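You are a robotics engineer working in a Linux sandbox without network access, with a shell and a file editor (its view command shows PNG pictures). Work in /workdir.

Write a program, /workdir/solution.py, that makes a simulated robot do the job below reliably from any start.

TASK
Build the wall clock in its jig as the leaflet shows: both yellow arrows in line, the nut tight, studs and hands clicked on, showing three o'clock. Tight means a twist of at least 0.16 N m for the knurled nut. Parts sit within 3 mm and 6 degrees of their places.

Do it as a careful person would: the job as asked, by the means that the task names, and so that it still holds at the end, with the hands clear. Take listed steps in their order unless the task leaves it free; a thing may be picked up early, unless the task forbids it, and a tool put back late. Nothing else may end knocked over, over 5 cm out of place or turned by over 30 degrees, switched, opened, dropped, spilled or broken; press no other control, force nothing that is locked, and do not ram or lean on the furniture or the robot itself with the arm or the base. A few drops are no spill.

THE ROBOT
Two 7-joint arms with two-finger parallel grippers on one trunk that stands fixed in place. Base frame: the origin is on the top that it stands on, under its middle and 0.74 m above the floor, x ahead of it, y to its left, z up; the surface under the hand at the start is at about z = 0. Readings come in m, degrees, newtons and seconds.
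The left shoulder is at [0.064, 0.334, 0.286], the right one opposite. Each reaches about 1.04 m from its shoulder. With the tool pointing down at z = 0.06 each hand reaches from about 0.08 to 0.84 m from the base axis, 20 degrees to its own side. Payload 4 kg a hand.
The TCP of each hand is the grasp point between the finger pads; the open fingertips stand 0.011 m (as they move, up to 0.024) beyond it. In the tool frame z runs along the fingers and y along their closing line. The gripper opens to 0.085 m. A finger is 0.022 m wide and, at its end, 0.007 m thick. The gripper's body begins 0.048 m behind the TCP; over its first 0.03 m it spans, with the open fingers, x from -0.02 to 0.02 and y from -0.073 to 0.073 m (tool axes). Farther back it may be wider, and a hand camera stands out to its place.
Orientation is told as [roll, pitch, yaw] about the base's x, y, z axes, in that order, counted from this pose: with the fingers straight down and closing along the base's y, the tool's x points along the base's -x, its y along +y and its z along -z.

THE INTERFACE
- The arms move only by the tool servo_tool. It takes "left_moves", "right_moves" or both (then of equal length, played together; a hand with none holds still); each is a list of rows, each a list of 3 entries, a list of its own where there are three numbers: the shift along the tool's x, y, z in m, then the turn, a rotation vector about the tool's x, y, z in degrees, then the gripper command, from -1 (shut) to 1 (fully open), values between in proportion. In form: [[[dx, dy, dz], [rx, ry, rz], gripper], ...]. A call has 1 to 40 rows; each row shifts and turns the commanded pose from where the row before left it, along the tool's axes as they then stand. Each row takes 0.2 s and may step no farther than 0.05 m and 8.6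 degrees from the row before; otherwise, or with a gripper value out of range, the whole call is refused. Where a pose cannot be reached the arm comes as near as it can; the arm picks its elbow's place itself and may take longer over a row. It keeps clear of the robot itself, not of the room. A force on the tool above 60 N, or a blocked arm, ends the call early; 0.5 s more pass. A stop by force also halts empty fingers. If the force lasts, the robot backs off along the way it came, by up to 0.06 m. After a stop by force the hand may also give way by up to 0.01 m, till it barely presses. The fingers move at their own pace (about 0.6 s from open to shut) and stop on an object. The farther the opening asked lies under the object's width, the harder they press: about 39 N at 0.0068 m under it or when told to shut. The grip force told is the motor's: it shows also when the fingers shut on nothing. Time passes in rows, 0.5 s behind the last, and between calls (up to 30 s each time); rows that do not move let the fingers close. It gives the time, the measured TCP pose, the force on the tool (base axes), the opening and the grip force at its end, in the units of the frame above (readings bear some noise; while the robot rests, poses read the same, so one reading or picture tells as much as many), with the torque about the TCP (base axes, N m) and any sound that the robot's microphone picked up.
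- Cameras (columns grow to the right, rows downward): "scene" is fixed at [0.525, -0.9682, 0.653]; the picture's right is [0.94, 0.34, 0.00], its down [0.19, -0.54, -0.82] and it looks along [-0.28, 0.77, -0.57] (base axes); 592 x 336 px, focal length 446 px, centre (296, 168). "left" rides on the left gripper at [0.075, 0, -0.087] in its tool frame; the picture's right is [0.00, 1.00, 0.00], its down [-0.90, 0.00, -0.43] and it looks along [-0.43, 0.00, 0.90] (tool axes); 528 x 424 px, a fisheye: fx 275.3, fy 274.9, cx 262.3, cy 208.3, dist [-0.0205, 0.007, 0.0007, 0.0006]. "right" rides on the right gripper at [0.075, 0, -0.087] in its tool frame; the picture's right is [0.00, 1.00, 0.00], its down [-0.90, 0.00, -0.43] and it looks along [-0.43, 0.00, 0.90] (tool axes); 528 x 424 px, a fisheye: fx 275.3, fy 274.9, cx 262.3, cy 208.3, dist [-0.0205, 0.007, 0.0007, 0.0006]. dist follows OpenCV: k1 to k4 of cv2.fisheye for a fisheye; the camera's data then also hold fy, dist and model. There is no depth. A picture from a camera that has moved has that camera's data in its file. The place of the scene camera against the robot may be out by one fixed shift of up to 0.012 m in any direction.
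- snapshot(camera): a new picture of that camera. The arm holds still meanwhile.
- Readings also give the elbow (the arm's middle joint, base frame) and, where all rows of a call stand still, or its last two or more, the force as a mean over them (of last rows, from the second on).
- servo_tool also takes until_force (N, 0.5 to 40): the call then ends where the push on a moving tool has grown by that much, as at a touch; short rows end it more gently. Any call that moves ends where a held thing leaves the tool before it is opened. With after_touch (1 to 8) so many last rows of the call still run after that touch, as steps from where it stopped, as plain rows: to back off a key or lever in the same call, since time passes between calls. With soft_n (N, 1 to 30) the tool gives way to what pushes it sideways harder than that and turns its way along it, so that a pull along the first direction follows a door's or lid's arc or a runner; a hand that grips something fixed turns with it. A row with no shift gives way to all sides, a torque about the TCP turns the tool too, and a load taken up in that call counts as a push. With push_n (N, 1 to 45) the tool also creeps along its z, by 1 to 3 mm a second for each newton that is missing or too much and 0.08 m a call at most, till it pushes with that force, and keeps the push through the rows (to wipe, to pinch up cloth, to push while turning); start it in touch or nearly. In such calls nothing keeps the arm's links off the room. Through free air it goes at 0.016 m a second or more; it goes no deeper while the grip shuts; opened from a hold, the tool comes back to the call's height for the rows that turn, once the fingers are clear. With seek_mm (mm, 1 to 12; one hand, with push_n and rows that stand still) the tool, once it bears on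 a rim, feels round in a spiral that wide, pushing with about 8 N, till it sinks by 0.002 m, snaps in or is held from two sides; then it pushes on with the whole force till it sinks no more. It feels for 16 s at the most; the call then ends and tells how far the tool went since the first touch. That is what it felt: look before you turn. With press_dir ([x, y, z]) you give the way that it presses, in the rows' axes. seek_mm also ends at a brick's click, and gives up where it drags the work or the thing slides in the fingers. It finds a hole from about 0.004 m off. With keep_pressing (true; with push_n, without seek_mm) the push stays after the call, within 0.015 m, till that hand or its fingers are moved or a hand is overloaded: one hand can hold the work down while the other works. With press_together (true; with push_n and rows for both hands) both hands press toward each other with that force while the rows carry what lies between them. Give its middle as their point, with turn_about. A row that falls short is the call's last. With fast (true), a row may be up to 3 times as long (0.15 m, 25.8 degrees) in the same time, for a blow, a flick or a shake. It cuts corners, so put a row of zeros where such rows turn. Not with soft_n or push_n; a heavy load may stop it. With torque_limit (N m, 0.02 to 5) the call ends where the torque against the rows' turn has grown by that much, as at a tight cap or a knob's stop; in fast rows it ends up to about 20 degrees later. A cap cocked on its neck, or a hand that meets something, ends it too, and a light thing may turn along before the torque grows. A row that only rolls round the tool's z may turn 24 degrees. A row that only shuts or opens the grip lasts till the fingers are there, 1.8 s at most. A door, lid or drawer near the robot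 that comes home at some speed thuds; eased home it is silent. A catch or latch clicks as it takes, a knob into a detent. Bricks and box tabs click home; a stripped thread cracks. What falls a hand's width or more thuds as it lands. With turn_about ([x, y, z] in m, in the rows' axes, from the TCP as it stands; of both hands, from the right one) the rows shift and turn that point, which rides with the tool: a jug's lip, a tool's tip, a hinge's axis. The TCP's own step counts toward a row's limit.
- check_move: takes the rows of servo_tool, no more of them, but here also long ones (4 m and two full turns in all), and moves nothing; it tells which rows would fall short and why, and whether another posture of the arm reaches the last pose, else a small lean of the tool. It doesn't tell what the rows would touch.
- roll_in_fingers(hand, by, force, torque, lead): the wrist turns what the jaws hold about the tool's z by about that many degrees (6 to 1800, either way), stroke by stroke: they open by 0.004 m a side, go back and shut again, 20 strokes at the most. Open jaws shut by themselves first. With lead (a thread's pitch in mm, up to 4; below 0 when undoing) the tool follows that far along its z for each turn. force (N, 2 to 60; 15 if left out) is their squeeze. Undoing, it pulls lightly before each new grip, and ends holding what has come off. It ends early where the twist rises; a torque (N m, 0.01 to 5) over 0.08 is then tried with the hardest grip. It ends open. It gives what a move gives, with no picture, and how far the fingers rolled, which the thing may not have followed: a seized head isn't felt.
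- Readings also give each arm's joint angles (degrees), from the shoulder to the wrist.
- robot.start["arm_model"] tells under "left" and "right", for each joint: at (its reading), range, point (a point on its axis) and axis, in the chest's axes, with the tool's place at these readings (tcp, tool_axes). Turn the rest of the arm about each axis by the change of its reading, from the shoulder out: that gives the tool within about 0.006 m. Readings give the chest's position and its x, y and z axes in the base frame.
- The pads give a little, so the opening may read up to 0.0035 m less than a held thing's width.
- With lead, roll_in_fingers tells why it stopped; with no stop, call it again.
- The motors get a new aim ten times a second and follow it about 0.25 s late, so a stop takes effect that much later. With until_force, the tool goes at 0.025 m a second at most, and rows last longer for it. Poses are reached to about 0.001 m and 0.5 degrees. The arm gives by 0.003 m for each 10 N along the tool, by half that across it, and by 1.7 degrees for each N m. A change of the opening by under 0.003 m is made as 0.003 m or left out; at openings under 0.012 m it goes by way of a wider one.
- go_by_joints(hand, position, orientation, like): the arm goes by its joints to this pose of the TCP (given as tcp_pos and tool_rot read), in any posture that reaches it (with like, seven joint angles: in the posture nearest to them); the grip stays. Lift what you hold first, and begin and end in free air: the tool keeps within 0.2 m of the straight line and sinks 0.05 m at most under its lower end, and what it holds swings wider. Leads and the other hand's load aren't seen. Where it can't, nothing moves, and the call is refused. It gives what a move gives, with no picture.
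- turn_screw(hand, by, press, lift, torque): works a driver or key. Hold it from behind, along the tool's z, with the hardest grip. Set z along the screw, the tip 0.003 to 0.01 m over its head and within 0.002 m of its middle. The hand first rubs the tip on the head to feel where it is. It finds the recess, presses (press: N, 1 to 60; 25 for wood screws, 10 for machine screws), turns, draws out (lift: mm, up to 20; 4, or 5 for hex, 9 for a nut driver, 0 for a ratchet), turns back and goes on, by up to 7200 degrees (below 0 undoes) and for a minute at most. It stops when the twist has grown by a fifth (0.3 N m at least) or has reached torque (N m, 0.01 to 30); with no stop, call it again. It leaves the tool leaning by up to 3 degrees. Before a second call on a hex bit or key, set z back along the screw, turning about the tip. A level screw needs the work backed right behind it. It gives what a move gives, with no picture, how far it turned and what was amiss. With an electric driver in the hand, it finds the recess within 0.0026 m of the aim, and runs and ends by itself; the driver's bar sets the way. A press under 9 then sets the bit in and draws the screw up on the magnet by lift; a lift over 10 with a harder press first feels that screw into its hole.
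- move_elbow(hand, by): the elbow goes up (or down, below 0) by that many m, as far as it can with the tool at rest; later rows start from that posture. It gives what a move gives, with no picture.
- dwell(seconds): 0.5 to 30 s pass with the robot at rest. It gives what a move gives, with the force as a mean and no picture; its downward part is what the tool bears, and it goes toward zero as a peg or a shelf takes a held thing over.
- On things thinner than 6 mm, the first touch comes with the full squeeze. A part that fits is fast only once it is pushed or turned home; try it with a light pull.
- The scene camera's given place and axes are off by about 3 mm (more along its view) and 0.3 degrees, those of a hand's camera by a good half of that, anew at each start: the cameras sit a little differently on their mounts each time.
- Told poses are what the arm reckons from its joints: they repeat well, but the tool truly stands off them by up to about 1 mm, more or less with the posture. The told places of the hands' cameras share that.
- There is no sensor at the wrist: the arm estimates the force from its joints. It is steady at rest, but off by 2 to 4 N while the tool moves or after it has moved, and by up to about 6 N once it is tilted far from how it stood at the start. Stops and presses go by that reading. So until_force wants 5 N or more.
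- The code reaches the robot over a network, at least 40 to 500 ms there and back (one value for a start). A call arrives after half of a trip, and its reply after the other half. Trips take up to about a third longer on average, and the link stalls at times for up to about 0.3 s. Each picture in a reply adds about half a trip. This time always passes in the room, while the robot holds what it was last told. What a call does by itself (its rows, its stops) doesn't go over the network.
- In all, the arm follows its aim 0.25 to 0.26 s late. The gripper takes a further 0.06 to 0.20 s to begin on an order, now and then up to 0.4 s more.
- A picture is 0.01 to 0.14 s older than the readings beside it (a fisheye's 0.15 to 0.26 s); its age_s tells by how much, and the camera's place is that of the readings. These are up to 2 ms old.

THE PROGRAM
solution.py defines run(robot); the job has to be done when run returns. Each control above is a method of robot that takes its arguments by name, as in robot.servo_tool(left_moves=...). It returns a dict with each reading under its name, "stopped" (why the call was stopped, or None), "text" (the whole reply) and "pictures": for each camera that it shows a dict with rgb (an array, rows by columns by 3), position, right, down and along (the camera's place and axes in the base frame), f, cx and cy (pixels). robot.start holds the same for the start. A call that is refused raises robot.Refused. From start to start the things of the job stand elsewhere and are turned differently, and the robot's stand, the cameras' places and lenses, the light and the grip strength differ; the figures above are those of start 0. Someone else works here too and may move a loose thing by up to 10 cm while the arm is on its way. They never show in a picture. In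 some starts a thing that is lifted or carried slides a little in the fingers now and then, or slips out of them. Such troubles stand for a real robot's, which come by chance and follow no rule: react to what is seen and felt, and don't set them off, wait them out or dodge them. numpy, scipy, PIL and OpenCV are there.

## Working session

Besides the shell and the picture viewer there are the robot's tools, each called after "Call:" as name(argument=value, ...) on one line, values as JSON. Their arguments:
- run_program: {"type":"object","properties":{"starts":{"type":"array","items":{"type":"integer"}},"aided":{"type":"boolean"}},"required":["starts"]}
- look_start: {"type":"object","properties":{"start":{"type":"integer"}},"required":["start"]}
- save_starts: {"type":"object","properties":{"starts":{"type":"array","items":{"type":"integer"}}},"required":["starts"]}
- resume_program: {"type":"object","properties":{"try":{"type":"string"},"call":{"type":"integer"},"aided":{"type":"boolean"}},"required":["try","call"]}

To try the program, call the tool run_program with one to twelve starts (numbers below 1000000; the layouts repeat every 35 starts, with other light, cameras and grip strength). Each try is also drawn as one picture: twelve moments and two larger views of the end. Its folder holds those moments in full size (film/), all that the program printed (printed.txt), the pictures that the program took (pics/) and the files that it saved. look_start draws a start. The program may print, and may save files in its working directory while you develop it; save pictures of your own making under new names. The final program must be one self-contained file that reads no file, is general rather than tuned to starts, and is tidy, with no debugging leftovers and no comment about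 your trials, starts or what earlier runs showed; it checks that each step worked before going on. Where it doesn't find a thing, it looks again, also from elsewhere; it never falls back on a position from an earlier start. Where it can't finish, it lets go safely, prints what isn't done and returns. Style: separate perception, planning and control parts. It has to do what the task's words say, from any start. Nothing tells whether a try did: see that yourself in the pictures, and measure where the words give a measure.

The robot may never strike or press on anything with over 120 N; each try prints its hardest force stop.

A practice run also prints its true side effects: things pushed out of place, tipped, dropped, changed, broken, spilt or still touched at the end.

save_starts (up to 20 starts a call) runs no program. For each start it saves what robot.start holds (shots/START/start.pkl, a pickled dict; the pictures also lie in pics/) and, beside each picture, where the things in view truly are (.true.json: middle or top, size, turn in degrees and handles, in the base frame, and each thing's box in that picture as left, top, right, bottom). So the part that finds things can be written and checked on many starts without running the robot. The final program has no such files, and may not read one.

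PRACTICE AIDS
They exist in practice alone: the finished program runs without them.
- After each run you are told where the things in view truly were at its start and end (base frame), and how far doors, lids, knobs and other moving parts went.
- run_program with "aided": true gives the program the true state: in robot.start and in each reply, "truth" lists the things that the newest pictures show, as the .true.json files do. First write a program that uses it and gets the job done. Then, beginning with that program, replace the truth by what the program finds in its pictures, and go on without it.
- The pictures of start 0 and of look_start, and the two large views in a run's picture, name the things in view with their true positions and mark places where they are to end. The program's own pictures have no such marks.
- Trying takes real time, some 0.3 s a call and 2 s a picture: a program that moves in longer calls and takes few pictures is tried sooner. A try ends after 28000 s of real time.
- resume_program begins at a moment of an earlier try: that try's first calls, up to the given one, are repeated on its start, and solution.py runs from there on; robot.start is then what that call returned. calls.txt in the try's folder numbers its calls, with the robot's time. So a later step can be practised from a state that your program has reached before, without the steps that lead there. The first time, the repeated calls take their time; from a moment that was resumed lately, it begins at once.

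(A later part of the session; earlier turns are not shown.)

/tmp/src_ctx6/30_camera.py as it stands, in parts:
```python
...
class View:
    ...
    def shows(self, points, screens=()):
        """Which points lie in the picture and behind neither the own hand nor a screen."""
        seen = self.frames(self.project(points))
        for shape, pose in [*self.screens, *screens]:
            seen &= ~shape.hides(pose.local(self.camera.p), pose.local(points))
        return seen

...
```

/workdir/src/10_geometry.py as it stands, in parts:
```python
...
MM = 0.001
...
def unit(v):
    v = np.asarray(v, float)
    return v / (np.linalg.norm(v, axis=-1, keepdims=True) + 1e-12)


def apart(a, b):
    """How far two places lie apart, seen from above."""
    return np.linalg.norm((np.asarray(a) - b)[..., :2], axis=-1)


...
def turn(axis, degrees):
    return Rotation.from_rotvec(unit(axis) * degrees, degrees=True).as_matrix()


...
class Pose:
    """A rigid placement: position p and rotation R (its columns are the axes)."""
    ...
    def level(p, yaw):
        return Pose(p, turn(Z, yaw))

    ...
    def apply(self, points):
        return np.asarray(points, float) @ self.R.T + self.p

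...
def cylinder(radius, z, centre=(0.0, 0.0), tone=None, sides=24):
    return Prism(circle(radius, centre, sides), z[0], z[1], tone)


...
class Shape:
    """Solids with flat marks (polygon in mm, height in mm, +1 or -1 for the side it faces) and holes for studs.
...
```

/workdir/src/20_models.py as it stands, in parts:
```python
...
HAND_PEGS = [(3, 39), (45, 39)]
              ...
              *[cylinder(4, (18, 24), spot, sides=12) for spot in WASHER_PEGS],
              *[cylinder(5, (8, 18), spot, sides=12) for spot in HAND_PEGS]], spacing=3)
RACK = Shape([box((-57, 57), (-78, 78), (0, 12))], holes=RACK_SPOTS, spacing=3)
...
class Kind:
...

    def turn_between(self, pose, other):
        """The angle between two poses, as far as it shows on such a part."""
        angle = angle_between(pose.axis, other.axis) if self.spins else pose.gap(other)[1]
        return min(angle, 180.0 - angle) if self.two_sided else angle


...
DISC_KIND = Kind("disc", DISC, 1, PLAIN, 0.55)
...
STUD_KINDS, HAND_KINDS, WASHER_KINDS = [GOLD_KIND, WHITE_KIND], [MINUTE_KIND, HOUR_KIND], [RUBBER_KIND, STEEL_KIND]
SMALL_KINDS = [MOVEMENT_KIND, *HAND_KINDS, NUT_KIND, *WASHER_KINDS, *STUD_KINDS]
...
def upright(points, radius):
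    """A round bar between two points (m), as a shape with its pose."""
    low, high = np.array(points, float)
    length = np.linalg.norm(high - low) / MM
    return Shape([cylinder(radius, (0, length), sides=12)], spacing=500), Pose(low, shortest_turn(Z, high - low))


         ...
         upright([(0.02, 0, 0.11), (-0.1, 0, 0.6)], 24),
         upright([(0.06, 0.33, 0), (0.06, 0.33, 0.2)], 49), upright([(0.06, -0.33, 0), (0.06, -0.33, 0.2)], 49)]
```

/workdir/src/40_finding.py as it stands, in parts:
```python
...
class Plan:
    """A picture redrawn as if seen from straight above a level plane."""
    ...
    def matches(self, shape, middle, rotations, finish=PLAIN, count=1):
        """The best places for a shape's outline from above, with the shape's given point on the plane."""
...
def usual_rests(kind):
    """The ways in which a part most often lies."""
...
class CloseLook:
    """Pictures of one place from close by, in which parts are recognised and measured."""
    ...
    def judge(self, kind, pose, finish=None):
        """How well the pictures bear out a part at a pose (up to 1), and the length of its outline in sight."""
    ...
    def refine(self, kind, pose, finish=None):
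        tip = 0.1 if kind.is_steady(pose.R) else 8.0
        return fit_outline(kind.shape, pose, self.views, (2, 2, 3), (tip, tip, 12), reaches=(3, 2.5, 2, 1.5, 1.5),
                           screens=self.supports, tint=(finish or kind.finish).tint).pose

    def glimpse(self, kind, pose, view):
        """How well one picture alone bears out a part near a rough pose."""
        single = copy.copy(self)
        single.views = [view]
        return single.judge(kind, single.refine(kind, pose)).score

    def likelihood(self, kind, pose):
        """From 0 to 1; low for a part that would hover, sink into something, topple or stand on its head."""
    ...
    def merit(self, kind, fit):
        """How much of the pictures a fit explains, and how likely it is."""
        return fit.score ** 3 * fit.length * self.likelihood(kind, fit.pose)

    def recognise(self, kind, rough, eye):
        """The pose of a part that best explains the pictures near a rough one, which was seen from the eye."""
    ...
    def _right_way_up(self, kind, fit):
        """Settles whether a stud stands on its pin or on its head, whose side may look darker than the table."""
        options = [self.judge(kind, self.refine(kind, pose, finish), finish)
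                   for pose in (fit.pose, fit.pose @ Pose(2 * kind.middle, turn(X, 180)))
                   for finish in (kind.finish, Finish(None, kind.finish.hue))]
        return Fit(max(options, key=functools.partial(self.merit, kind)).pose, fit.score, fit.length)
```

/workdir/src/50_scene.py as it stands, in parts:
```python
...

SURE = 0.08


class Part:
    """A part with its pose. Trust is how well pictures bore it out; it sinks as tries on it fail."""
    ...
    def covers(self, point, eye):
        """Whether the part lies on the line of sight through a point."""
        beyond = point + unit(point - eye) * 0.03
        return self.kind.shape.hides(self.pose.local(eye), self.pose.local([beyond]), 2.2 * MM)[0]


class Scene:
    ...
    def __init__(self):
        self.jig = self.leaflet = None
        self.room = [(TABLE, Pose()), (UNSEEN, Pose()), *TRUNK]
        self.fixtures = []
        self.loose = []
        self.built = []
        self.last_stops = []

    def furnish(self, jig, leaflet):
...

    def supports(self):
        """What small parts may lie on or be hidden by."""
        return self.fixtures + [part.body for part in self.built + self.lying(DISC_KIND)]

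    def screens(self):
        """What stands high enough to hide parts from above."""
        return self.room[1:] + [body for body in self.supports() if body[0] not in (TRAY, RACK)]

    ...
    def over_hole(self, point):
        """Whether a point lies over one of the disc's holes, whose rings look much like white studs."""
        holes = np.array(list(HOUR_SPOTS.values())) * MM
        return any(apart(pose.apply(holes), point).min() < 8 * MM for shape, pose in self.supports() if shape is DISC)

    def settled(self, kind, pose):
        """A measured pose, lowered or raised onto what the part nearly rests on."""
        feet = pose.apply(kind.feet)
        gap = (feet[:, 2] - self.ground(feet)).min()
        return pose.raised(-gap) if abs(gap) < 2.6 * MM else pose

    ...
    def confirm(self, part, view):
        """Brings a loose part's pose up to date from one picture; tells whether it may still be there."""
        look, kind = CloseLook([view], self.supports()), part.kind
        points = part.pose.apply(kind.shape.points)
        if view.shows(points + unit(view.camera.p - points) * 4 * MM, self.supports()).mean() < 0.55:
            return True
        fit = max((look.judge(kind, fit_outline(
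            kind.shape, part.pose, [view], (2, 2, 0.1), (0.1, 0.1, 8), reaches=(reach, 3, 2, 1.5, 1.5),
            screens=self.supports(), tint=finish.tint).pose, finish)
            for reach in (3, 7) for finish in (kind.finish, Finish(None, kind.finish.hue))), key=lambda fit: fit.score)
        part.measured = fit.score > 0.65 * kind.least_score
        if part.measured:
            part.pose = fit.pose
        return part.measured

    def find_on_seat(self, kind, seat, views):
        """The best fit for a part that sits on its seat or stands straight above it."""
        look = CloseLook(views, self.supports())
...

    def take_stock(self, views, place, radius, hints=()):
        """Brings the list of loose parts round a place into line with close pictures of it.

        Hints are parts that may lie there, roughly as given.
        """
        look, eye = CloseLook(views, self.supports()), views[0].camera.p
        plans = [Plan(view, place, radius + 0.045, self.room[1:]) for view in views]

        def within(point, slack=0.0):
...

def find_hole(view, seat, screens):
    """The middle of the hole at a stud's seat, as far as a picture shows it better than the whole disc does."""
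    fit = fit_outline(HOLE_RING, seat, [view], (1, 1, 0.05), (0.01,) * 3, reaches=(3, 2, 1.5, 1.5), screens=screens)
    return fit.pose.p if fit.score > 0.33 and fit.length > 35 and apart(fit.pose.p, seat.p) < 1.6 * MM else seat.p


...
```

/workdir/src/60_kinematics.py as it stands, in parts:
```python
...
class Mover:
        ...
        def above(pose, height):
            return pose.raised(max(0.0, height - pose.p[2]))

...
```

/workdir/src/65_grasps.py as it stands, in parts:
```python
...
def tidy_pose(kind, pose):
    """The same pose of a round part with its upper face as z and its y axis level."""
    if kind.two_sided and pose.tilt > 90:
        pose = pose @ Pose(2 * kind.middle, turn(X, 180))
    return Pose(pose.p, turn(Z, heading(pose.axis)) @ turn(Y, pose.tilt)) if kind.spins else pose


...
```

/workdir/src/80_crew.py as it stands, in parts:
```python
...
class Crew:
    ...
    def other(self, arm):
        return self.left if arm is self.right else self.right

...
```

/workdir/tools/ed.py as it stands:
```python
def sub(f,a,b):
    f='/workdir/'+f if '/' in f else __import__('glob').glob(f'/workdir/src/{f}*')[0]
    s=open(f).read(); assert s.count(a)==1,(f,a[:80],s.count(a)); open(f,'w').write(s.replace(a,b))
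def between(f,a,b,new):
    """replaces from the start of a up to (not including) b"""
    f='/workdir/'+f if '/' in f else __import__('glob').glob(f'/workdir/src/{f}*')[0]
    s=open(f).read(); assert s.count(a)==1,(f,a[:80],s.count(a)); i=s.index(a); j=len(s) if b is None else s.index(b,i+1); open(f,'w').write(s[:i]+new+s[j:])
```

```bash
cd /workdir; cp -r src /tmp/src_034; cat tools/ed.py; cat > /tmp/e.py <<'E'
exec(open('/workdir/tools/ed.py').read())
# models
sub('20','''              *[cylinder(5, (8, 18), spot, sides=12) for spot in HAND_PEGS]], spacing=3)''',
'''              *[cylinder(5, (8, 18), spot, sides=12) for spot in HAND_PEGS],
              *[cylinder(radius, (18, 24), spot, sides=8) for radius, spot in zip((2.5, 1.2), HAND_PEGS)]], spacing=3)''')
sub('20','''         upright([(0.06, 0.33, 0), (0.06, 0.33, 0.2)], 49), upright([(0.06, -0.33, 0), (0.06, -0.33, 0.2)], 49)]''',
'''         *[(Shape([cylinder(49, (0, 32), sides=12), cylinder(56, (32, 200), sides=12)], spacing=500),
            Pose([0.06, side, 0.0])) for side in (0.33, -0.33)]]''')
# scene
sub('50','''SURE = 0.08
''','''SURE, LENIENCE = 0.08, 0.75
''')
sub('50','''        self.last_stops = []
''','''        self.last_stops, self.failures, self.false_alarms = [], [], []
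''')
sub('50','''    def supports(self):''','''    def failures_at(self, part):
        """How often a part has been tried in vain where it lies."""
        return sum(apart(part.middle, place) < 4 * MM for place in self.failures)

    def supports(self):''')
sub('50','''        if part.measured:
            part.pose = fit.pose
        return part.measured
''','''        if part.measured:
            part.pose = fit.pose
            return True
        self.false_alarms.append(part.middle)
        return any(apart(part.middle, place) < 4 * MM for place in self.false_alarms[:-1])
''')
between('50','    def take_stock(self','def find_hole','''    def take_stock(self, views, place, radius, hints=(), lenient=False):
        """Brings the list of loose parts round a place into line with close pictures of it.

        Hints are parts that may lie there, roughly as given. Less proof will do where a part lay before, or if lenient.
        """
        look, eye = CloseLook(views, self.supports()), views[0].camera.p
        plans = [Plan(view, place, radius + 0.045, self.room[1:]) for view in views]

        def within(point, slack=0.0):
            return apart(point, place) < radius + slack and all(
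                view.shows(point[None] + unit(view.camera.p - point) * 0.016, self.screens())[0] for view in views)

        def rivals(kind):
            """The parts whose place in the pictures a part of this kind can't share."""
            built = [part for part in self.built if part.kind in STUD_KINDS + HAND_KINDS
                     or (part.kind.two_sided and kind in STUD_KINDS)]
            return built + [part for part in self.loose if part.kind is not DISC_KIND]

        def fits_for(kind, others):
            """Fits for the parts of a kind that were known or hinted at, and for those that show from above."""
            fits = [look.judge(kind, look.refine(kind, part.pose)) for part in stale if part.kind is kind]
            leads = [(match.score, match.pose, plan.view) for plan in plans
                     for match in plan.matches(kind.shape, kind.middle, usual_rests(kind), kind.finish, kind.count + 2)
                     if match.score > 0.3 and within(match.pose.apply(kind.middle), 0.008)]
            leads += [(0.0, part.pose, views[0]) for part in hints if part.kind is kind]
            for score, pose, view in sorted(leads, key=lambda lead: -lead[0]):
                if not any(part.covers(pose.apply(kind.middle), view.camera.p) for part in others) and (
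                        score == 0.0 or look.glimpse(kind, pose, view) > 0.5 * kind.least_score):
                    fits.append(look.recognise(kind, pose, view.camera.p))
                    others = others + [Part(kind, fits[-1].pose)] * (fits[-1].score > kind.least_score + SURE)
            return fits

        def believed(kind, fit):
            """The part that a fit stands for; None if it isn't borne out well enough."""
            part = Part(kind, fit.pose, fit.score * look.likelihood(kind, fit.pose) ** 0.2)
            earlier = [other for other in known if other.kind is kind and apart(other.middle, part.middle) < 0.02]
            if kind.two_sided and earlier and earlier[0].pose.axis @ part.pose.axis < 0:
                part.pose = kind.turned_over(part.pose)
            part.pose, part.trust = self.settled(kind, part.pose), part.trust * 0.85 ** self.failures_at(part)
            bar = kind.least_score + 0.2 * self.over_hole(part.pose.p)
            return part if part.trust > bar * (LENIENCE if earlier or lenient else 1.0) else None

        known, stale = self.loose, [part for part in self.loose if part.kind is not DISC_KIND and within(part.middle)]
        self.loose = [part for part in known if part not in stale]
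        found = []
        for kind in filter(self.missing, SMALL_KINDS):
            plain = [part for _, part in found if part.trust > 0.55 and part.kind.radius > 1.3 * kind.radius]
            parts = [(look.merit(kind, fit), believed(kind, fit)) for fit in fits_for(kind, rivals(kind) + plain)]
            found += [(merit, part) for merit, part in parts if part]
        for _, part in sorted(found, key=lambda entry: -entry[0]):
            if not any(part.covers(other.middle, eye) or other.covers(part.middle, eye) for other in rivals(part.kind)):
                self.loose.append(part)


''')
sub('20','''    def turn_between(self, pose, other):''','''    def turned_over(self, pose):
        """The pose in which a round part fills much the same room with its faces swapped."""
        return pose @ Pose(2 * self.middle, turn(X, 180))

    def turn_between(self, pose, other):''')
sub('40','''(fit.pose, fit.pose @ Pose(2 * kind.middle, turn(X, 180)))''','''(fit.pose, kind.turned_over(fit.pose))''')
sub('65','''    """The same pose of a round part with its upper face as z and its y axis level."""
    if kind.two_sided and pose.tilt > 90:
        pose = pose @ Pose(2 * kind.middle, turn(X, 180))
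''','''    """The same pose of a round part with its y axis level, and of a washer with its upper face as z."""
    if kind in WASHER_KINDS and pose.tilt > 90:
        pose = kind.turned_over(pose)
''')
E
python3 /tmp/e.py; grep -n 'def between' -A8 tools/ed.py; grep -n "take_stock" -r src exp/dev.py tools/sim.py | cut -c1-160; sed -n '/^class Shape/,$p' src/10_geometry.py | head -90
```

```text
def sub(f,a,b):
    f='/workdir/'+f if '/' in f else __import__('glob').glob(f'/workdir/src/{f}*')[0]
    s=open(f).read(); assert s.count(a)==1,(f,a[:80],s.count(a)); open(f,'w').write(s.replace(a,b))
def between(f,a,b,new):
    """replaces from the start of a up to (not including) b"""
    f='/workdir/'+f if '/' in f else __import__('glob').glob(f'/workdir/src/{f}*')[0]
    s=open(f).read(); assert s.count(a)==1,(f,a[:80],s.count(a)); i=s.index(a); j=len(s) if b is None else s.index(b,i+1); open(f,'w').write(s[:i]+new+s[j:])
4:def between(f,a,b,new):
5-    """replaces from the start of a up to (not including) b"""
6-    f='/workdir/'+f if '/' in f else __import__('glob').glob(f'/workdir/src/{f}*')[0]
7-    s=open(f).read(); assert s.count(a)==1,(f,a[:80],s.count(a)); i=s.index(a); j=len(s) if b is None else s.index(b,i+1); open(f,'w').write(s[:i]+new+s[j:])
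src/50_scene.py:164:    def take_stock(self, views, place, radius, hints=(), lenient=False):
src/82_search.py:102:        self.scene.take_stock(self._close_pictures(place), place, 0.05, hints)
exp/dev.py:37:trace(Scene, 'take_stock', None, lambda r, s, vs, place, rad, hints: f"> stock {[v.name for v in vs]} at {jl(s, place)}: {[f'{h.kind.name[:4]} {h.
tools/sim.py:42:Scene.take_stock=stock; Scene.confirm=lambda s,p,v:True; Scene.refit_clock=lambda s,*a:True; Scene.find_on_seat=lambda s,k,p,v:Fit(p,1)
class Shape:
    """Solids with flat marks (polygon in mm, height in mm, +1 or -1 for the side it faces) and holes for studs.

    With creases, an edge between two faces in sight shows if they differ by that much in the light from above.
    """

    def __init__(self, solids, marks=(), holes=(), spacing=1.5, creases=None):
        self.solids, self.holes = list(solids), np.reshape(holes, (-1, 2)) * MM
        self.spacing, self.creases = spacing, creases
        marks = [*marks, *[(circle(3.3, hole, 16)[::-1], solids[0].high / MM, 1) for hole in holes]]
        points, tangents, faces, owners = [], [], [], []

        def add(starts, ends, first, second, owner):
            spots, along, segment = spaced_along(starts, ends, spacing * MM)
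            points.append(spots)
            tangents.append(along)
            faces.append(np.stack([first[segment], second[segment]], 1))
            owners.append(np.full(len(spots), owner))

        for number, solid in enumerate(self.solids):
            count = len(solid.corners)
            bottom, top = solid.vertices().reshape(2, count, 3)
            side, up = solid.planes[:count], np.tile(Z, (count, 1))
            add(top, np.roll(top, -1, 0), up, side, number)
            add(np.roll(bottom, -1, 0), bottom, -up, side, number)
            add(top, bottom, side, np.roll(side, 1, 0), number)
        for polygon, height, facing in marks:
            ring = np.c_[polygon, np.full(len(polygon), height)][::facing] * MM
            up = np.tile(Z * facing, (len(ring), 1))
            add(ring, np.roll(ring, -1, 0), up, -up, -1)
        self.points, self.tangents = np.vstack(points), np.vstack(tangents)
        self.faces, self.owners = np.vstack(faces), np.concatenate(owners)
        self.low, self.high = self.vertices().min(0), self.vertices().max(0)

    def vertices(self):
        return np.vstack([solid.vertices() for solid in self.solids])

    def distance(self, points):
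        return np.min([solid.distance(points) for solid in self.solids], 0)

    def in_hole(self, points):
        return (np.linalg.norm(points[:, None, :2] - self.holes, axis=2) < 5 * MM).any(1) & (points[:, 2] > 0)

    def top_under(self, points):
        """The height of the highest top face that lies under each point, or just above it."""
        tops = np.zeros(len(points))
        for solid in self.solids:
            over = (points[:, :2] @ solid.normals.T < solid.offsets).all(1) & (points[:, 2] > solid.high - 4 * MM)
            tops[over] = np.maximum(tops[over], solid.high)
        return np.where(self.in_hole(points), 0.0, tops)

    def hides(self, eye, points, grow=0.0):
        hidden = np.zeros(len(points), bool)
        for solid in self.solids:
            enter, leave = solid.crossing(eye, points, grow)
            hidden |= (enter < leave) & (enter < 1.0)
        return hidden

    def outline(self, pose, eye):
        """Edge points seen from the eye, with tangents that keep the shape or its better lit face on the left."""
        eye = pose.local(eye)
        first, second = (np.einsum("ijk,ik->ij", self.faces, eye - self.points) > 0).T
        seen = np.where(self.owners < 0, first, first != second)
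        if self.creases is not None:
            light = self.faces @ pose.R[2]
            crease = first & second & (self.faces[:, 0, 2] != 0) & (np.abs(light[:, 0] - light[:, 1]) >= self.creases) & (self.owners == 0)
            seen, first = seen | crease, np.where(crease, light[:, 0] > light[:, 1], first)
        index = np.flatnonzero(seen)
        points, owners = self.points[index], self.owners[index]
        keep = np.ones(len(index), bool)
        tones = np.array([solid.tone for solid in self.solids] + [None], object)[owners]
        for number, solid in enumerate(self.solids):
            enter, leave = solid.crossing(eye, points, 0.05 * MM)
            alike = (tones == solid.tone) & (solid.tone is not None)
            keep &= ~((owners != number) & (enter < leave) & ((enter < 0.997) | alike))
        index = index[keep]
        return pose.apply(self.points[index]), self.tangents[index] @ pose.R.T * np.where(first[index], 1, -1)[:, None]
```

```bash
cd /workdir && wc -l src/* && cat tools/ed.py && cat src/65_grasps.py
```

```text
   272 src/10_geometry.py
   210 src/20_models.py
   173 src/30_camera.py
   269 src/40_finding.py
   304 src/50_scene.py
   323 src/60_kinematics.py
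   484 src/65_grasps.py
   180 src/70_control.py
   135 src/80_crew.py
   152 src/82_search.py
   405 src/85_handling.py
   102 src/90_job.py
  3009 total
def sub(f,a,b):
    f='/workdir/'+f if '/' in f else __import__('glob').glob(f'/workdir/src/{f}*')[0]
    s=open(f).read(); assert s.count(a)==1,(f,a[:80],s.count(a)); open(f,'w').write(s.replace(a,b))
def between(f,a,b,new):
    """replaces from the start of a up to (not including) b"""
    f='/workdir/'+f if '/' in f else __import__('glob').glob(f'/workdir/src/{f}*')[0]
    s=open(f).read(); assert s.count(a)==1,(f,a[:80],s.count(a)); i=s.index(a); j=len(s) if b is None else s.index(b,i+1); open(f,'w').write(s[:i]+new+s[j:])


# ======================================================================================
# Planning: grasps and places
# ======================================================================================

STAND_OFF = 0.045
LIFT = 0.05
SHOVE = 0.018
PAD_CLEARANCE = 0.8 * MM
MAX_LEAN, MAX_INCLINE = 63.0, 46.0
TOPPLING = 55
JIG_SHADOW = 0.12


class Grip:
    """A way to hold a part: closing lines, the width along them, and a patch for the pads to cover (mm).

    Play is how much narrower the part may get by turning as the pads close.
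    """

    def __init__(self, lines, width, patch, least_cover, squeeze=99.0, cost=0.0, play=0.0):
        self.lines, self.width, self.patch = lines, width * MM, np.array(patch) * MM
        self.least_cover, self.clench, self.cost = least_cover, max(0.0, width - squeeze) * MM, cost
        self.centre, self.play = self.patch.mean(0), play * MM


def along_axis(low, high):
    return np.linspace(low * Z, high * Z, 19)


def across_axis(radius, height):
    return [np.r_[spot, height] for share in (0.5, 1.0) for spot in circle(radius * share, sides=10)]


def skew_grips(shape):
    """Grips at a slant to a stud's axis, which are good only for fetching it out of a nook."""
    head, _, height = shape.high / MM
    for angle in (15, 30, 45, 60, 75, 105, 120, 135, 150, 165):
        line = turn(X, angle) @ Y
        extent = shape.vertices() @ line / MM
        shift = line * ((extent.min() + extent.max()) / 2 - line[2] * height / 2)
        yield Grip([line, -line], np.ptp(extent), across_axis(1.5, height / 2) + shift, 0.95,
                   cost=4.0 - 2 * abs(angle - 90) / 90, play=np.ptp(extent) - min(2 * head, END_GRIP.width / MM) + 0.1)


AROUND = [direction(angle) for angle in range(0, 360, 15)]
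END_GRIP = Grip([Z, -Z], 15.5, across_axis(2.2, 1.25), 0.95, cost=1.0)
HUB_GRIPS = [Grip([direction(angle) for angle in (90, 270, 75, 105, 255, 285)], 14.0, along_axis(1, 7), 0.55),
             Grip([Z, -Z], 7.0, across_axis(6, 3.5), 0.3, cost=0.5)]
GRIPS = {MOVEMENT_KIND: [Grip(AROUND[::6], 55.6, along_axis(8, 16), 0.75, squeeze=18)],
         RUBBER_KIND: [Grip(AROUND, 26.0, along_axis(-3, 2), 0.15, squeeze=3)],
         STEEL_KIND: [Grip(AROUND, 22.8, along_axis(-3.6, 1.6), 0.1, squeeze=3)],
         NUT_KIND: [Grip(AROUND, 23.2, along_axis(1.5, 7), 0.6, squeeze=3)],
         GOLD_KIND: [Grip(AROUND, 17.6, along_axis(0, 9), 0.4), END_GRIP, *skew_grips(GOLD_STUD)],
         WHITE_KIND: [Grip(AROUND, 11.8, along_axis(0, 9), 0.4), END_GRIP, *skew_grips(WHITE_STUD)],
         HOUR_KIND: HUB_GRIPS, MINUTE_KIND: HUB_GRIPS}


class Grasp:
    """The tool's pose in a part's frame, and the room (m) that each open pad leaves."""

    def __init__(self, grip, tool, spare):
        self.grip, self.tool, self.spare = grip, tool, spare
        self.opening = grip.width + 2 * spare
        self.probes = hand_probes(self.opening, 0.8 if spare > 1.9 * MM else 0.0, round((spare + grip.play / 2) / MM, 1))

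    @property
    def slant(self):
        return angle_between(-self.tool.axis, Z)

    def pad_corners(self):
        """The corners of the open fingertips, in the part's frame."""
        return self.tool.apply([[x * PAD_HALF_WIDTH, side * (self.opening / 2 + y), fingertip(self.grip.width)]
                                for x in (-1, 1) for side in (-1, 1) for y in (0.0, 7.2 * MM)])


def backed(tool, distance):
    return tool.shifted(-tool.axis * distance)


def tidy_pose(kind, pose):
    """The same pose of a round part with its y axis level, and of a washer with its upper face as z."""
    if kind in WASHER_KINDS and pose.tilt > 90:
        pose = kind.turned_over(pose)
    return Pose(pose.p, turn(Z, heading(pose.axis)) @ turn(Y, pose.tilt)) if kind.spins else pose


class Load:
    """A part in a hand, with its pose in the tool frame."""

    def __init__(self, kind, grasp, pose):
        """The pads have centred the part and squared it to their closing line."""
        self.kind, self.grasp = kind, grasp
        centre = pose.apply(grasp.grip.centre)
        self.place(pose.turned(shortest_turn(pose.R @ grasp.tool.R[:, 1], Y), centre).shifted(-centre[1] * Y))

    def place(self, pose):
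        self.pose, self.grasp = pose, Grasp(self.grasp.grip, pose.inverse(), self.grasp.spare)


class Seat:
    """A part's place in the clock: on the jig for the movement, else on the movement or the disc.

    In mm from the seat: the pads stay above floor, and below catch a part can no longer miss its way.
    The tool slants by no more than slant.
    """

    tilt = 0
    LIMITS = {MOVEMENT_KIND: (8.5, 2.5, 15), DISC_KIND: (0.0, 0.0, 0), RUBBER_KIND: (-7.0, 16.0, 60),
              STEEL_KIND: (-7.0, 6.0, 60), NUT_KIND: (1.0, 9.0, 3), GOLD_KIND: (2.0, 4.0, 15),
              WHITE_KIND: (2.0, 4.0, 15), HOUR_KIND: (1.0, 4.0, 15), MINUTE_KIND: (1.0, 4.0, 15)}

    def __init__(self, scene, kind, offset, yaw=0.0, name=None):
        self.scene, self.kind, self.name = scene, kind, name or kind.name
        self.offset = Pose.level(np.array(offset) * MM, yaw)
        floor, catch, self.slant = self.LIMITS[kind]
        self.floor, self.catch = floor * MM, catch * MM
        self.on_shaft = kind is not MOVEMENT_KIND and kind not in STUD_KINDS
        self.clicks = kind in STUD_KINDS + HAND_KINDS

    @property
    def pose(self):
        if self.kind is MOVEMENT_KIND:
            return self.scene.jig @ self.offset
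        pose = Pose(Z * DISC_LEVEL * MM, self.scene.jig.R) if self.kind is DISC_KIND else self.scene.base.pose @ self.offset
        return Pose([*self.scene.shaft.p[:2], pose.p[2]], pose.R) if self.on_shaft else pose

    @property
    def clearance(self):
        """How high over the seat the held part begins to feel its way down."""
        if self.on_shaft:
            return (SHAFT_TOP + 3) * MM - self.pose.p[2]
        return 0.012 if self.kind is MOVEMENT_KIND else 0.009

    @property
    def hover(self):
        """How high over the seat the held part is looked at."""
        return self.clearance + 0.012 if self.on_shaft else 0.035

    def lean(self, axes):
        """How far the tool leans here if it holds the part with these axes; None if it can't."""
        slant = angle_between(-axes[:, 2], Z)
        return slant if slant <= self.slant else None

    def suits(self, grasp):
        """Whether a part can still be put in that has shifted in the fingers."""
        return grasp.slant < self.slant + 6 and grasp.pad_corners()[:, 2].min() > self.floor - 2.5 * MM

    def bears(self, part):
        """Whether a loose part stands on the seat, or over it, so that it only has to be driven home."""
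        return (self.kind is not MOVEMENT_KIND and apart(part.pose.p, self.pose.p) < 3.5 * MM
                and self.kind.turn_between(part.pose, self.pose) < (15 if self.kind.spins else 5))

    def drop(self, grasp):
        """How far above the seat the part is let go, so that the pads stay clear."""
        return max(0.0, PAD_CLEARANCE - grasp.pad_corners()[:, 2].min())

    def tools(self, grasp):
        spins = range(0, 360, 20) if self.kind.spins else [0]
        return [[(self.pose @ Pose.level(np.zeros(3), spin) @ grasp.tool).raised(self.drop(grasp)) for spin in spins]]


def leaflet_steps(scene):
    """The seats in the order in which the leaflet fills them."""
    hours = sorted(HOUR_SPOTS, key=lambda hour: (hour % 3 > 0, hour % 12))
    studs = [Seat(scene, WHITE_KIND if hour % 3 else GOLD_KIND, HOUR_SPOTS[hour] + Z * DISC_THICKNESS,
                  name=f"stud at {hour}") for hour in hours]
    return [Seat(scene, MOVEMENT_KIND, Z * POCKET_FLOOR), Seat(scene, RUBBER_KIND, Z * MOVEMENT_HEIGHT),
            Seat(scene, DISC_KIND, Z * 0), Seat(scene, STEEL_KIND, Z * DISC_THICKNESS), Seat(scene, NUT_KIND, Z * 15.3),
            *studs, Seat(scene, HOUR_KIND, Z * 24.4, yaw=-90.0), Seat(scene, MINUTE_KIND, Z * 32.2)]


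class Rest:
    """Free spots where a part may be left with a given tilt; with None, as it lies now.

    They are on the table, but for the steel washer, which is too thin to be taken off a flat top.
    """

    hover = 0.035

    def __init__(self, scene, part, tilt):
        self.scene, self.part, self.tilt = scene, part, tilt
        self.now_up = part.pose.R[2]
        self.floor = part.kind.shape.low[2] if tilt == 0 else -1.0

    def spots(self):
        scene, here = self.scene, self.part.middle * [1.0, 1.0, 0.0]
        if self.part.kind is STEEL_KIND:
            return [spot for shape, pose in scene.fixtures if shape is TRAY for spot in pose.apply(RAIL_SPOTS)]
        standing = [pose.apply(shape.vertices()) for shape, pose in scene.fixtures + TRUNK]
        standing += [part.middle[None] for part in scene.loose if part.pose.p[2] < 0.02]
        standing += [scene.leaflet.apply([[0.0, side * 0.15, 0.0] for side in (-1, 1)])]
        table = cv2.convexHull(np.vstack(standing)[:, :2].astype(np.float32))
        ticks = np.arange(-0.45, 0.45, 0.02)
        spots = np.stack(np.meshgrid(ticks, ticks, [0.0]), -1).reshape(-1, 3) + scene.jig.p
        spots = spots[[cv2.pointPolygonTest(table, tuple(spot[:2]), False) > 0 for spot in spots]]
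        stays = self.tilt is not None and self.part.pose.tilt - self.tilt > 20 and self.part.middle[2] < 0.02
        spots = np.vstack([here, spots]) if stays else spots[apart(spots, here) > 0.04]
        room = np.min([shape.distance(pose.local(spots + Z * height)) for height in (0.005, 0.055)
                       for shape, pose in scene.bodies(but=self.part)[1:]], 0) - self.part.kind.radius
        free = (room > 0.008) & (apart(spots, scene.jig.p) > JIG_SHADOW + 0.03) & (spots[:, 0] > 0.1)
        cost = apart(spots, here) + 0.5 * apart(spots, scene.jig.p) + 15 * np.maximum(0.0, 0.03 - room)
        cost += 0.06 * sum(apart(spots, spot) < 0.04 for spot in scene.last_stops[-6:]) * (self.tilt is None)
        chosen = []
        for spot in spots[free][np.argsort(cost[free])]:
            if len(chosen) < 8 and all(apart(spot, other) > 0.06 for other in chosen):
                chosen.append(spot)
        return chosen

    def _up(self, axes):
        """The direction in the part's frame that is to point up."""
        if self.tilt is None:
            return self.now_up
        return turn(np.cross(Z, -axes[:, 2]) + 1e-9 * X, self.tilt) @ Z

    def lean(self, axes):
        up = self._up(axes)
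        lean = angle_between(up, -axes[:, 2])
        return lean if lean <= MAX_LEAN and abs(angle_between(up, axes[:, 1]) - 90) <= MAX_INCLINE else None

    def tools(self, grasp):
        kind, up = self.part.kind, self._up(grasp.tool.R)
        lowest = min((kind.shape.vertices() @ up).min(), (grasp.pad_corners() @ up).min() - 1.5 * MM)
        pose = Pose(np.zeros(3), shortest_turn(up, Z))
        pose = pose.shifted(-pose.apply(kind.middle) * [1.0, 1.0, 0.0] - Z * lowest)
        return [[Pose.level(spot, spin) @ pose @ grasp.tool for spin in range(0, 360, 20)] for spot in self.spots]


def ways_to_rest(scene, part):
    """How a part can be brought nearer to standing free and upright, the best way first."""
    tilts = [0, 90] if part.kind in STUD_KINDS else [0, TOPPLING, 90]
    return [Rest(scene, part, tilt) for tilt in [*(t for t in tilts if t == 0 or t < part.pose.tilt - 20), None]]


class Transfer:
    """Which arm takes a part with which grasp, from which posture, and to what goal."""

    def __init__(self, part, grasp, goal, arm, posture, cost):
        self.part, self.grasp, self.goal, self.arm, self.posture, self.cost = part, grasp, goal, arm, posture, cost


class Stroke(typing.NamedTuple):
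    """Where the tool is set, how it then moves, its opening, and how far (m) it presses down meanwhile."""
    start: Pose
    way: np.ndarray
    opening: float = 0.0
    press: float = 0.0


class GraspPlanner:
    """Chooses how a part is taken, so that it can be put where it is to go."""

    SIDES, DEPTHS = np.meshgrid(np.arange(-12, 12.1, 0.5) * MM, np.arange(-3, 8.1, 0.25) * MM)

    def __init__(self, crew):
        self.crew, self.scene = crew, crew.scene
        self.failed = []

    def _stigma(self, tool):
        """What it costs to try much the same grasp as one that failed."""
        return 1.5 * sum(tool.gap(other)[0] < 0.012 and tool.gap(other)[1] < 25 for other in self.failed)

    @staticmethod
    def _tool_axes(pose, line):
        """The ways (in the part's frame) in which the tool may stand with its pads closing along a line."""
        up = pose.R[2]
        if abs(angle_between(up, line) - 90) > MAX_INCLINE:
            return []
        down = unit(line * (line @ up) - up)
        approaches = [turn(line, lean) @ down for lean in (0, 12, -12, 31, -31, 45, -45, 58, -58)]
        if abs(line[2]) < 0.01 and pose.tilt < 55:
            approaches = [-Z, *(approach for approach in approaches if angle_between(approach, -Z) > 6)]
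        return [np.array([np.cross(line, approach), line, approach]).T for approach in approaches]

    def _place_pads(self, pose, grip, axes, floor, spare):
        """Tool poses that cover enough of a patch with the fingertips above both floors, each with its cost.

        The first covers it best; the others keep the pads as far to either side, or as high, as will do.
        """
        sides, depths = self.SIDES.ravel(), self.DEPTHS.ravel()
        patch = (grip.patch - grip.centre) @ axes
        beside = np.abs(patch[:, :1] - sides) < PAD_HALF_WIDTH - 2 * MM
        cover, sure_cover = ((beside & (patch[:, 2:] < depths - slack)).mean(0) for slack in (0.0, 1.2 * MM))
        tips = grip.centre + np.outer(sides, axes[:, 0]) + np.outer(depths, axes[:, 2])
        half_span = grip.width / 2 + spare + 7.2 * MM
        ground = self.scene.ground(pose.apply(grip.centre + np.outer([-1, 1], axes[:, 1]) * (half_span - 6 * MM))).max()

        def lowest(up):
            return tips @ up - abs(axes[:, 0] @ up) * PAD_HALF_WIDTH - abs(axes[:, 1] @ up) * half_span

        free = (lowest(Z) >= floor - 1e-6) & (lowest(pose.R[2]) + pose.p[2] >= ground + PAD_CLEARANCE - 1e-6)
        chosen = {}
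        for toll, merit, good in ((0.0, cover - 3 * depths, free & (cover >= grip.least_cover)),
                                  (0.6, -20 * depths, free & (sure_cover >= grip.least_cover))):
            for aside in np.array([0.0, 7.5, -7.5, 4.0, -4.0]) * MM if good.any() else ():
                best = np.argmax(np.where(good, merit - (40 if aside or toll else 4) * np.abs(sides - aside), -9.0))
                if all(abs(sides[best] - sides[other]) > 2.5 * MM or depths[other] - depths[best] > 1.2 * MM
                       for other in chosen):
                    chosen[best] = 2 * (1 - cover[best]) + toll + bool(chosen)
        return [(cost, Pose(tips[best] - axes[:, 2] * fingertip(grip.width), axes)) for best, cost in chosen.items()]

    def _grasps(self, part, goal, spare):
        """Grasps that suit a part and its goal, each with how awkward it is."""
        up = part.pose.R[2]
        for grip in (grip for grip in GRIPS[part.kind] if not grip.play or goal.tilt is None):
            for axes in (axes for line in grip.lines for axes in self._tool_axes(part.pose, line)):
                lean = goal.lean(axes)
                if lean is None:
                    continue
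                sight = angle_between(axes @ MOUNT.axis, -up)
                angles = np.array([angle_between(axes[:, 2], -up) / 55, lean / (25 if isinstance(goal, Seat) else 55),
                                   (angle_between(axes[:, 1], up) - 90) / 20, max(0.0, sight - 45) / 30])
                for cost, tool in self._place_pads(part.pose, grip, axes, goal.floor, spare):
                    yield grip.cost + angles @ angles + cost, Grasp(grip, tool, spare)

    @staticmethod
    def approach(mover, part, grasp):
        """The posture from which a grasp can be made and the part lifted without touching anything; or None."""
        tool = part.pose @ grasp.tool
        way = [*(backed(tool, back * MM) for back in (0, 1.5, 8, 18, 30, 45)), tool.raised(0.02), tool.raised(LIFT)]
        if not all(mover.hand_fits(pose, 0.0, grasp.probes) for pose in way):
            return None
        return mover.posture_for(backed(tool, STAND_OFF), [tool, tool.raised(LIFT)])

    def can_go_on(self, part):
        """Whether a hand could take a part as it lies and bring it nearer to its seat."""
        part.pose = tidy_pose(part.kind, part.pose)
        goal = Seat(self.scene, part.kind, Z * 0) if part.pose.tilt < 20 else ways_to_rest(self.scene, part)[-2]
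        movers = [self.crew.planner(arm) for arm in self.crew.arms()]
        approaches = ((mover, grasp, self.approach(mover, part, grasp))
                      for _, grasp in self._grasps(part, goal, 6 * MM) for mover in movers)
        return any(isinstance(goal, Seat) or any(self.landings(mover, goal, grasp, posture))
                   for mover, grasp, posture in approaches if posture is not None)

    @staticmethod
    def landings(mover, goal, grasp, joints, useful=lambda tool: True):
        """Ways from a posture to a goal, easy ones first: the cost, the posture above it and the tool's pose."""
        start = mover.chain.forward(joints)[0]
        for rank, tools in enumerate(goal.tools(grasp)):
            options = []
            for tool in sorted(tools, key=lambda tool: start.gap(tool)[1]):
                above = tool.raised(goal.hover)
                if len(options) < 3 and all(mover.hand_fits(pose, 0.0, grasp.probes)
                                            for pose in (tool, backed(tool, 0.02).raised(0.015), above)):
                    posture = mover.posture_for(above, [tool])
                    if posture is not None and useful(tool):
                        options.append((mover.chain.effort(joints, posture) + 0.05 * rank, posture, tool))
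            yield from sorted(options, key=lambda option: option[0])

    def _best(self, part, goal, arms):
        options = [(cost + toll + self._stigma(part.pose @ grasp.tool), grasp)
                   for spare, toll in ((6 * MM, 0.0), (3.5 * MM, 0.6), (2 * MM, 1.6), (1.5 * MM, 4.0))
                   for cost, grasp in self._grasps(part, goal, spare)]
        best = None
        for arm in arms:
            mover, tried = self.crew.planner(arm, but=part), collections.Counter()
            for cost, grasp in sorted(options, key=lambda o: o[0] + arm.pose.gap(part.pose @ o[1].tool)[1] / 600):
                axes = grasp.tool.R.round(2).tobytes()
                if len(tried) == 12 or tried[axes] == 2 or (best and cost + self.crew.toll(arm) + 0.15 > best.cost):
                    continue
                posture = self.approach(mover, part, grasp)
                if posture is None:
                    continue
                tried[axes] += 1
                landing = next(self.landings(mover, goal, grasp, posture), None)
                if landing and (not best or cost + self.crew.effort(arm, posture) + landing[0] < best.cost):
                    best = Transfer(part, grasp, goal, arm, posture, cost + self.crew.effort(arm, posture) + landing[0])
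        return best

    def transfer(self, errands, arms=None):
        """The easiest transfer for the first errand (a part and a goal) that allows one; None if none does."""
        for part, goal in errands:
            part.pose = tidy_pose(part.kind, part.pose)
            transfer = self._best(part, goal, arms or self.crew.arms())
            if transfer is not None:
                return transfer
        return None

    def _ways_out(self, part, target):
        """The level directions in which a part can slide, those that lead to more room first."""
        points = part.pose.apply(part.kind.shape.points) + Z * 1.5 * MM
        others = self.scene.bodies(but=part)[1:]

        def inside(probes):
            return np.min([shape.distance(pose.local(probes)) for shape, pose in others], 0) < -0.7 * MM

        points = points[~inside(points)]
        free = [way for way in AROUND if not any(inside(points + way * SHOVE * share).any() for share in (0.25, 0.6, 1))]
        around = target + np.vstack([np.array(AROUND) * far + Z * up for far in (0.012, 0.024) for up in (0.003, 0.02)])
        return sorted(free, key=lambda way: inside(around + way * SHOVE).sum())

    @staticmethod
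    def _pushes(part, target, way):
        """Strokes that push a part along a way: with shut fingers, then with one finger of an open hand."""
        for (opening, finger), lean, depth, aside, spin in itertools.product(
                ((0.0, 0.0), (0.05, 0.0286), (0.05, -0.0286)), (0, 20, -20), (4, 1.5, -2), (0, 6, -6), (0, 90, 180, 270)):
            axes, probes = tool_down(heading(way) + spin, lean), hand_probes(opening, 1.0)
            tool = Pose(target + np.cross(Z, way) * aside * MM + axes @ [0.0, finger, -fingertip(opening)], axes)
            tool = tool.raised(target[2] - depth * MM - tool.apply(probes)[:, 2].min())
            while touches(tool.apply(probes), [part.body], 1.5 * MM):
                tool = tool.shifted(-way * 2 * MM)
            if touches(tool.shifted(way * 5 * MM).apply(probes), [part.body]):
                yield Stroke(tool, way * (SHOVE + 3 * MM), opening)

    def _rolls(self, part, target, way):
        """Strokes with which shut fingertips, set on a lying stud, roll it along a way at half their pace."""
        if part.kind not in STUD_KINDS or abs(part.pose.tilt - 90) > 25 or abs(way @ part.pose.axis) > 0.65:
            return
        top = target + Z * (part.kind.shape.high[0] + fingertip(0.0))
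        spins = [heading(way) + spin for spin in (0, 180)] + [self.scene.jig.yaw + spin for spin in (0, 90, 180, 270)]
        crest = top + np.outer([-3, 0, 3], part.pose.axis) * MM
        for behind, aside, spin in itertools.product((7, 4, 1, -2, -4), (0, 3, -3, 6, -6, 9, -9), spins):
            tool = Pose(top + (np.cross(Z, way) * aside - way * behind) * MM, tool_down(spin))
            under = [(np.abs(tool.local(crest - way * step * MM)[:, :2]) < [10 * MM, 6.5 * MM]).all(1).any()
                     for step in range(20)]
            if all(under[:4]):
                yield Stroke(tool, way * 2 * (np.cumprod(under).sum() - 1) * MM, press=1 * MM)

    def stroke(self, part):
        """A way to move a part into more room without holding it: the arm, its posture and the stroke; or None."""
        target = part.pose.apply(GRIPS[part.kind][0].centre)
        movers = [(arm, self.crew.planner(arm, but=part)) for arm in self.crew.arms()]
        for way, strokes in itertools.product(self._ways_out(part, target), (self._pushes, self._rolls)):
            for stroke in strokes(part, target, way):
                path = [stroke.start.raised(STAND_OFF), stroke.start, stroke.start.shifted(stroke.way)]
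                probes = hand_probes(stroke.opening, 0.8)
                if self._stigma(stroke.start) or not movers[0][1].hand_passes(path[1:], 0.0, probes):
                    continue
                for arm, mover in movers:
                    posture = mover.posture_for(path[0], path[1:]) if mover.hand_passes(path, 0.0, probes) else None
                    if posture is not None:
                        return arm, posture, stroke
        return None


class Straddle:
    """Two half open hands that straddle the disc's rim from opposite sides; the leader's camera rides inward."""

    OPENING = 0.06
    TOUCH = np.sqrt((DISC_RADIUS * MM) ** 2 - (OPENING / 2) ** 2) + PAD_HALF_WIDTH
    WIDE, BESIDE, TIGHT, HIGH = 0.03, 0.008, -0.007, 0.06
    CARRY = 0.105

    def __init__(self, leader, follower, side):
        self.arms, self.side = (leader, follower), side
        self.postures, self.cost = None, 0.0

    def tools(self, disc, gap):
        """Both tools' poses at a gap from the rim."""
        axes, height = tool_down(self.side + 180), Z * (1 * MM + fingertip(self.OPENING))
        return [disc @ Pose(sense * direction(self.side) * (self.TOUCH + gap) + height, axes) for sense in (1, -1)]

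    def check(self, crew, disc, target):
        """Whether both arms can take the disc and carry it to the target; notes their first postures."""
        def at(pose, height):
            return pose.raised(height - pose.p[2])

        stops = [(disc.pose.raised(self.HIGH), self.WIDE), (disc.pose, self.BESIDE), (at(disc.pose, self.CARRY), 0.0),
                 (at(target, self.CARRY), 0.0), (target.raised(-0.002), self.TIGHT), (target, self.BESIDE)]
        paths = list(zip(*(self.tools(pose, gap) for pose, gap in stops)))
        movers = [Mover(arm.chain, crew.scene.bodies(but=disc), hand_probes(self.OPENING, 1.5)) for arm in self.arms]
        if not all(mover.hand_fits(tool) for mover, path in zip(movers, paths) for tool in path):
            return False
        self.postures = [mover.posture_for(path[0], path[1:]) for mover, path in zip(movers, paths)]
        if any(posture is None for posture in self.postures):
            return False
        ends = [arm.chain.follow(posture, path[1:])[-1] for arm, posture, path in zip(self.arms, self.postures, paths)]
        self.cost = sum(arm.chain.strain(joints) for pair in (self.postures, ends) for arm, joints in zip(self.arms, pair))
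        return not any(touches(self.arms[0].chain.limbs(first)[1], self.arms[1].chain.bodies(second)[:3], 0.075)
                       for first, second in (self.postures, ends))


def plan_straddle(crew, disc, target):
    """The easiest way to carry the disc to its target, turning it as far toward the target's yaw as can be."""
    swing = wrap(target.yaw - disc.pose.yaw)
    for most in (90, 60, 30, 0):
        goal = Pose.level(target.p, disc.pose.yaw + np.clip(swing, -most, most))
        options = [Straddle(*arms, side) for arms in (crew.arms(), crew.arms()[::-1]) for side in range(0, 360, 10)]
        options = [option for option in options if option.check(crew, disc, goal)]
        if options:
            return min(options, key=lambda option: option.cost), goal
    return None, None
```

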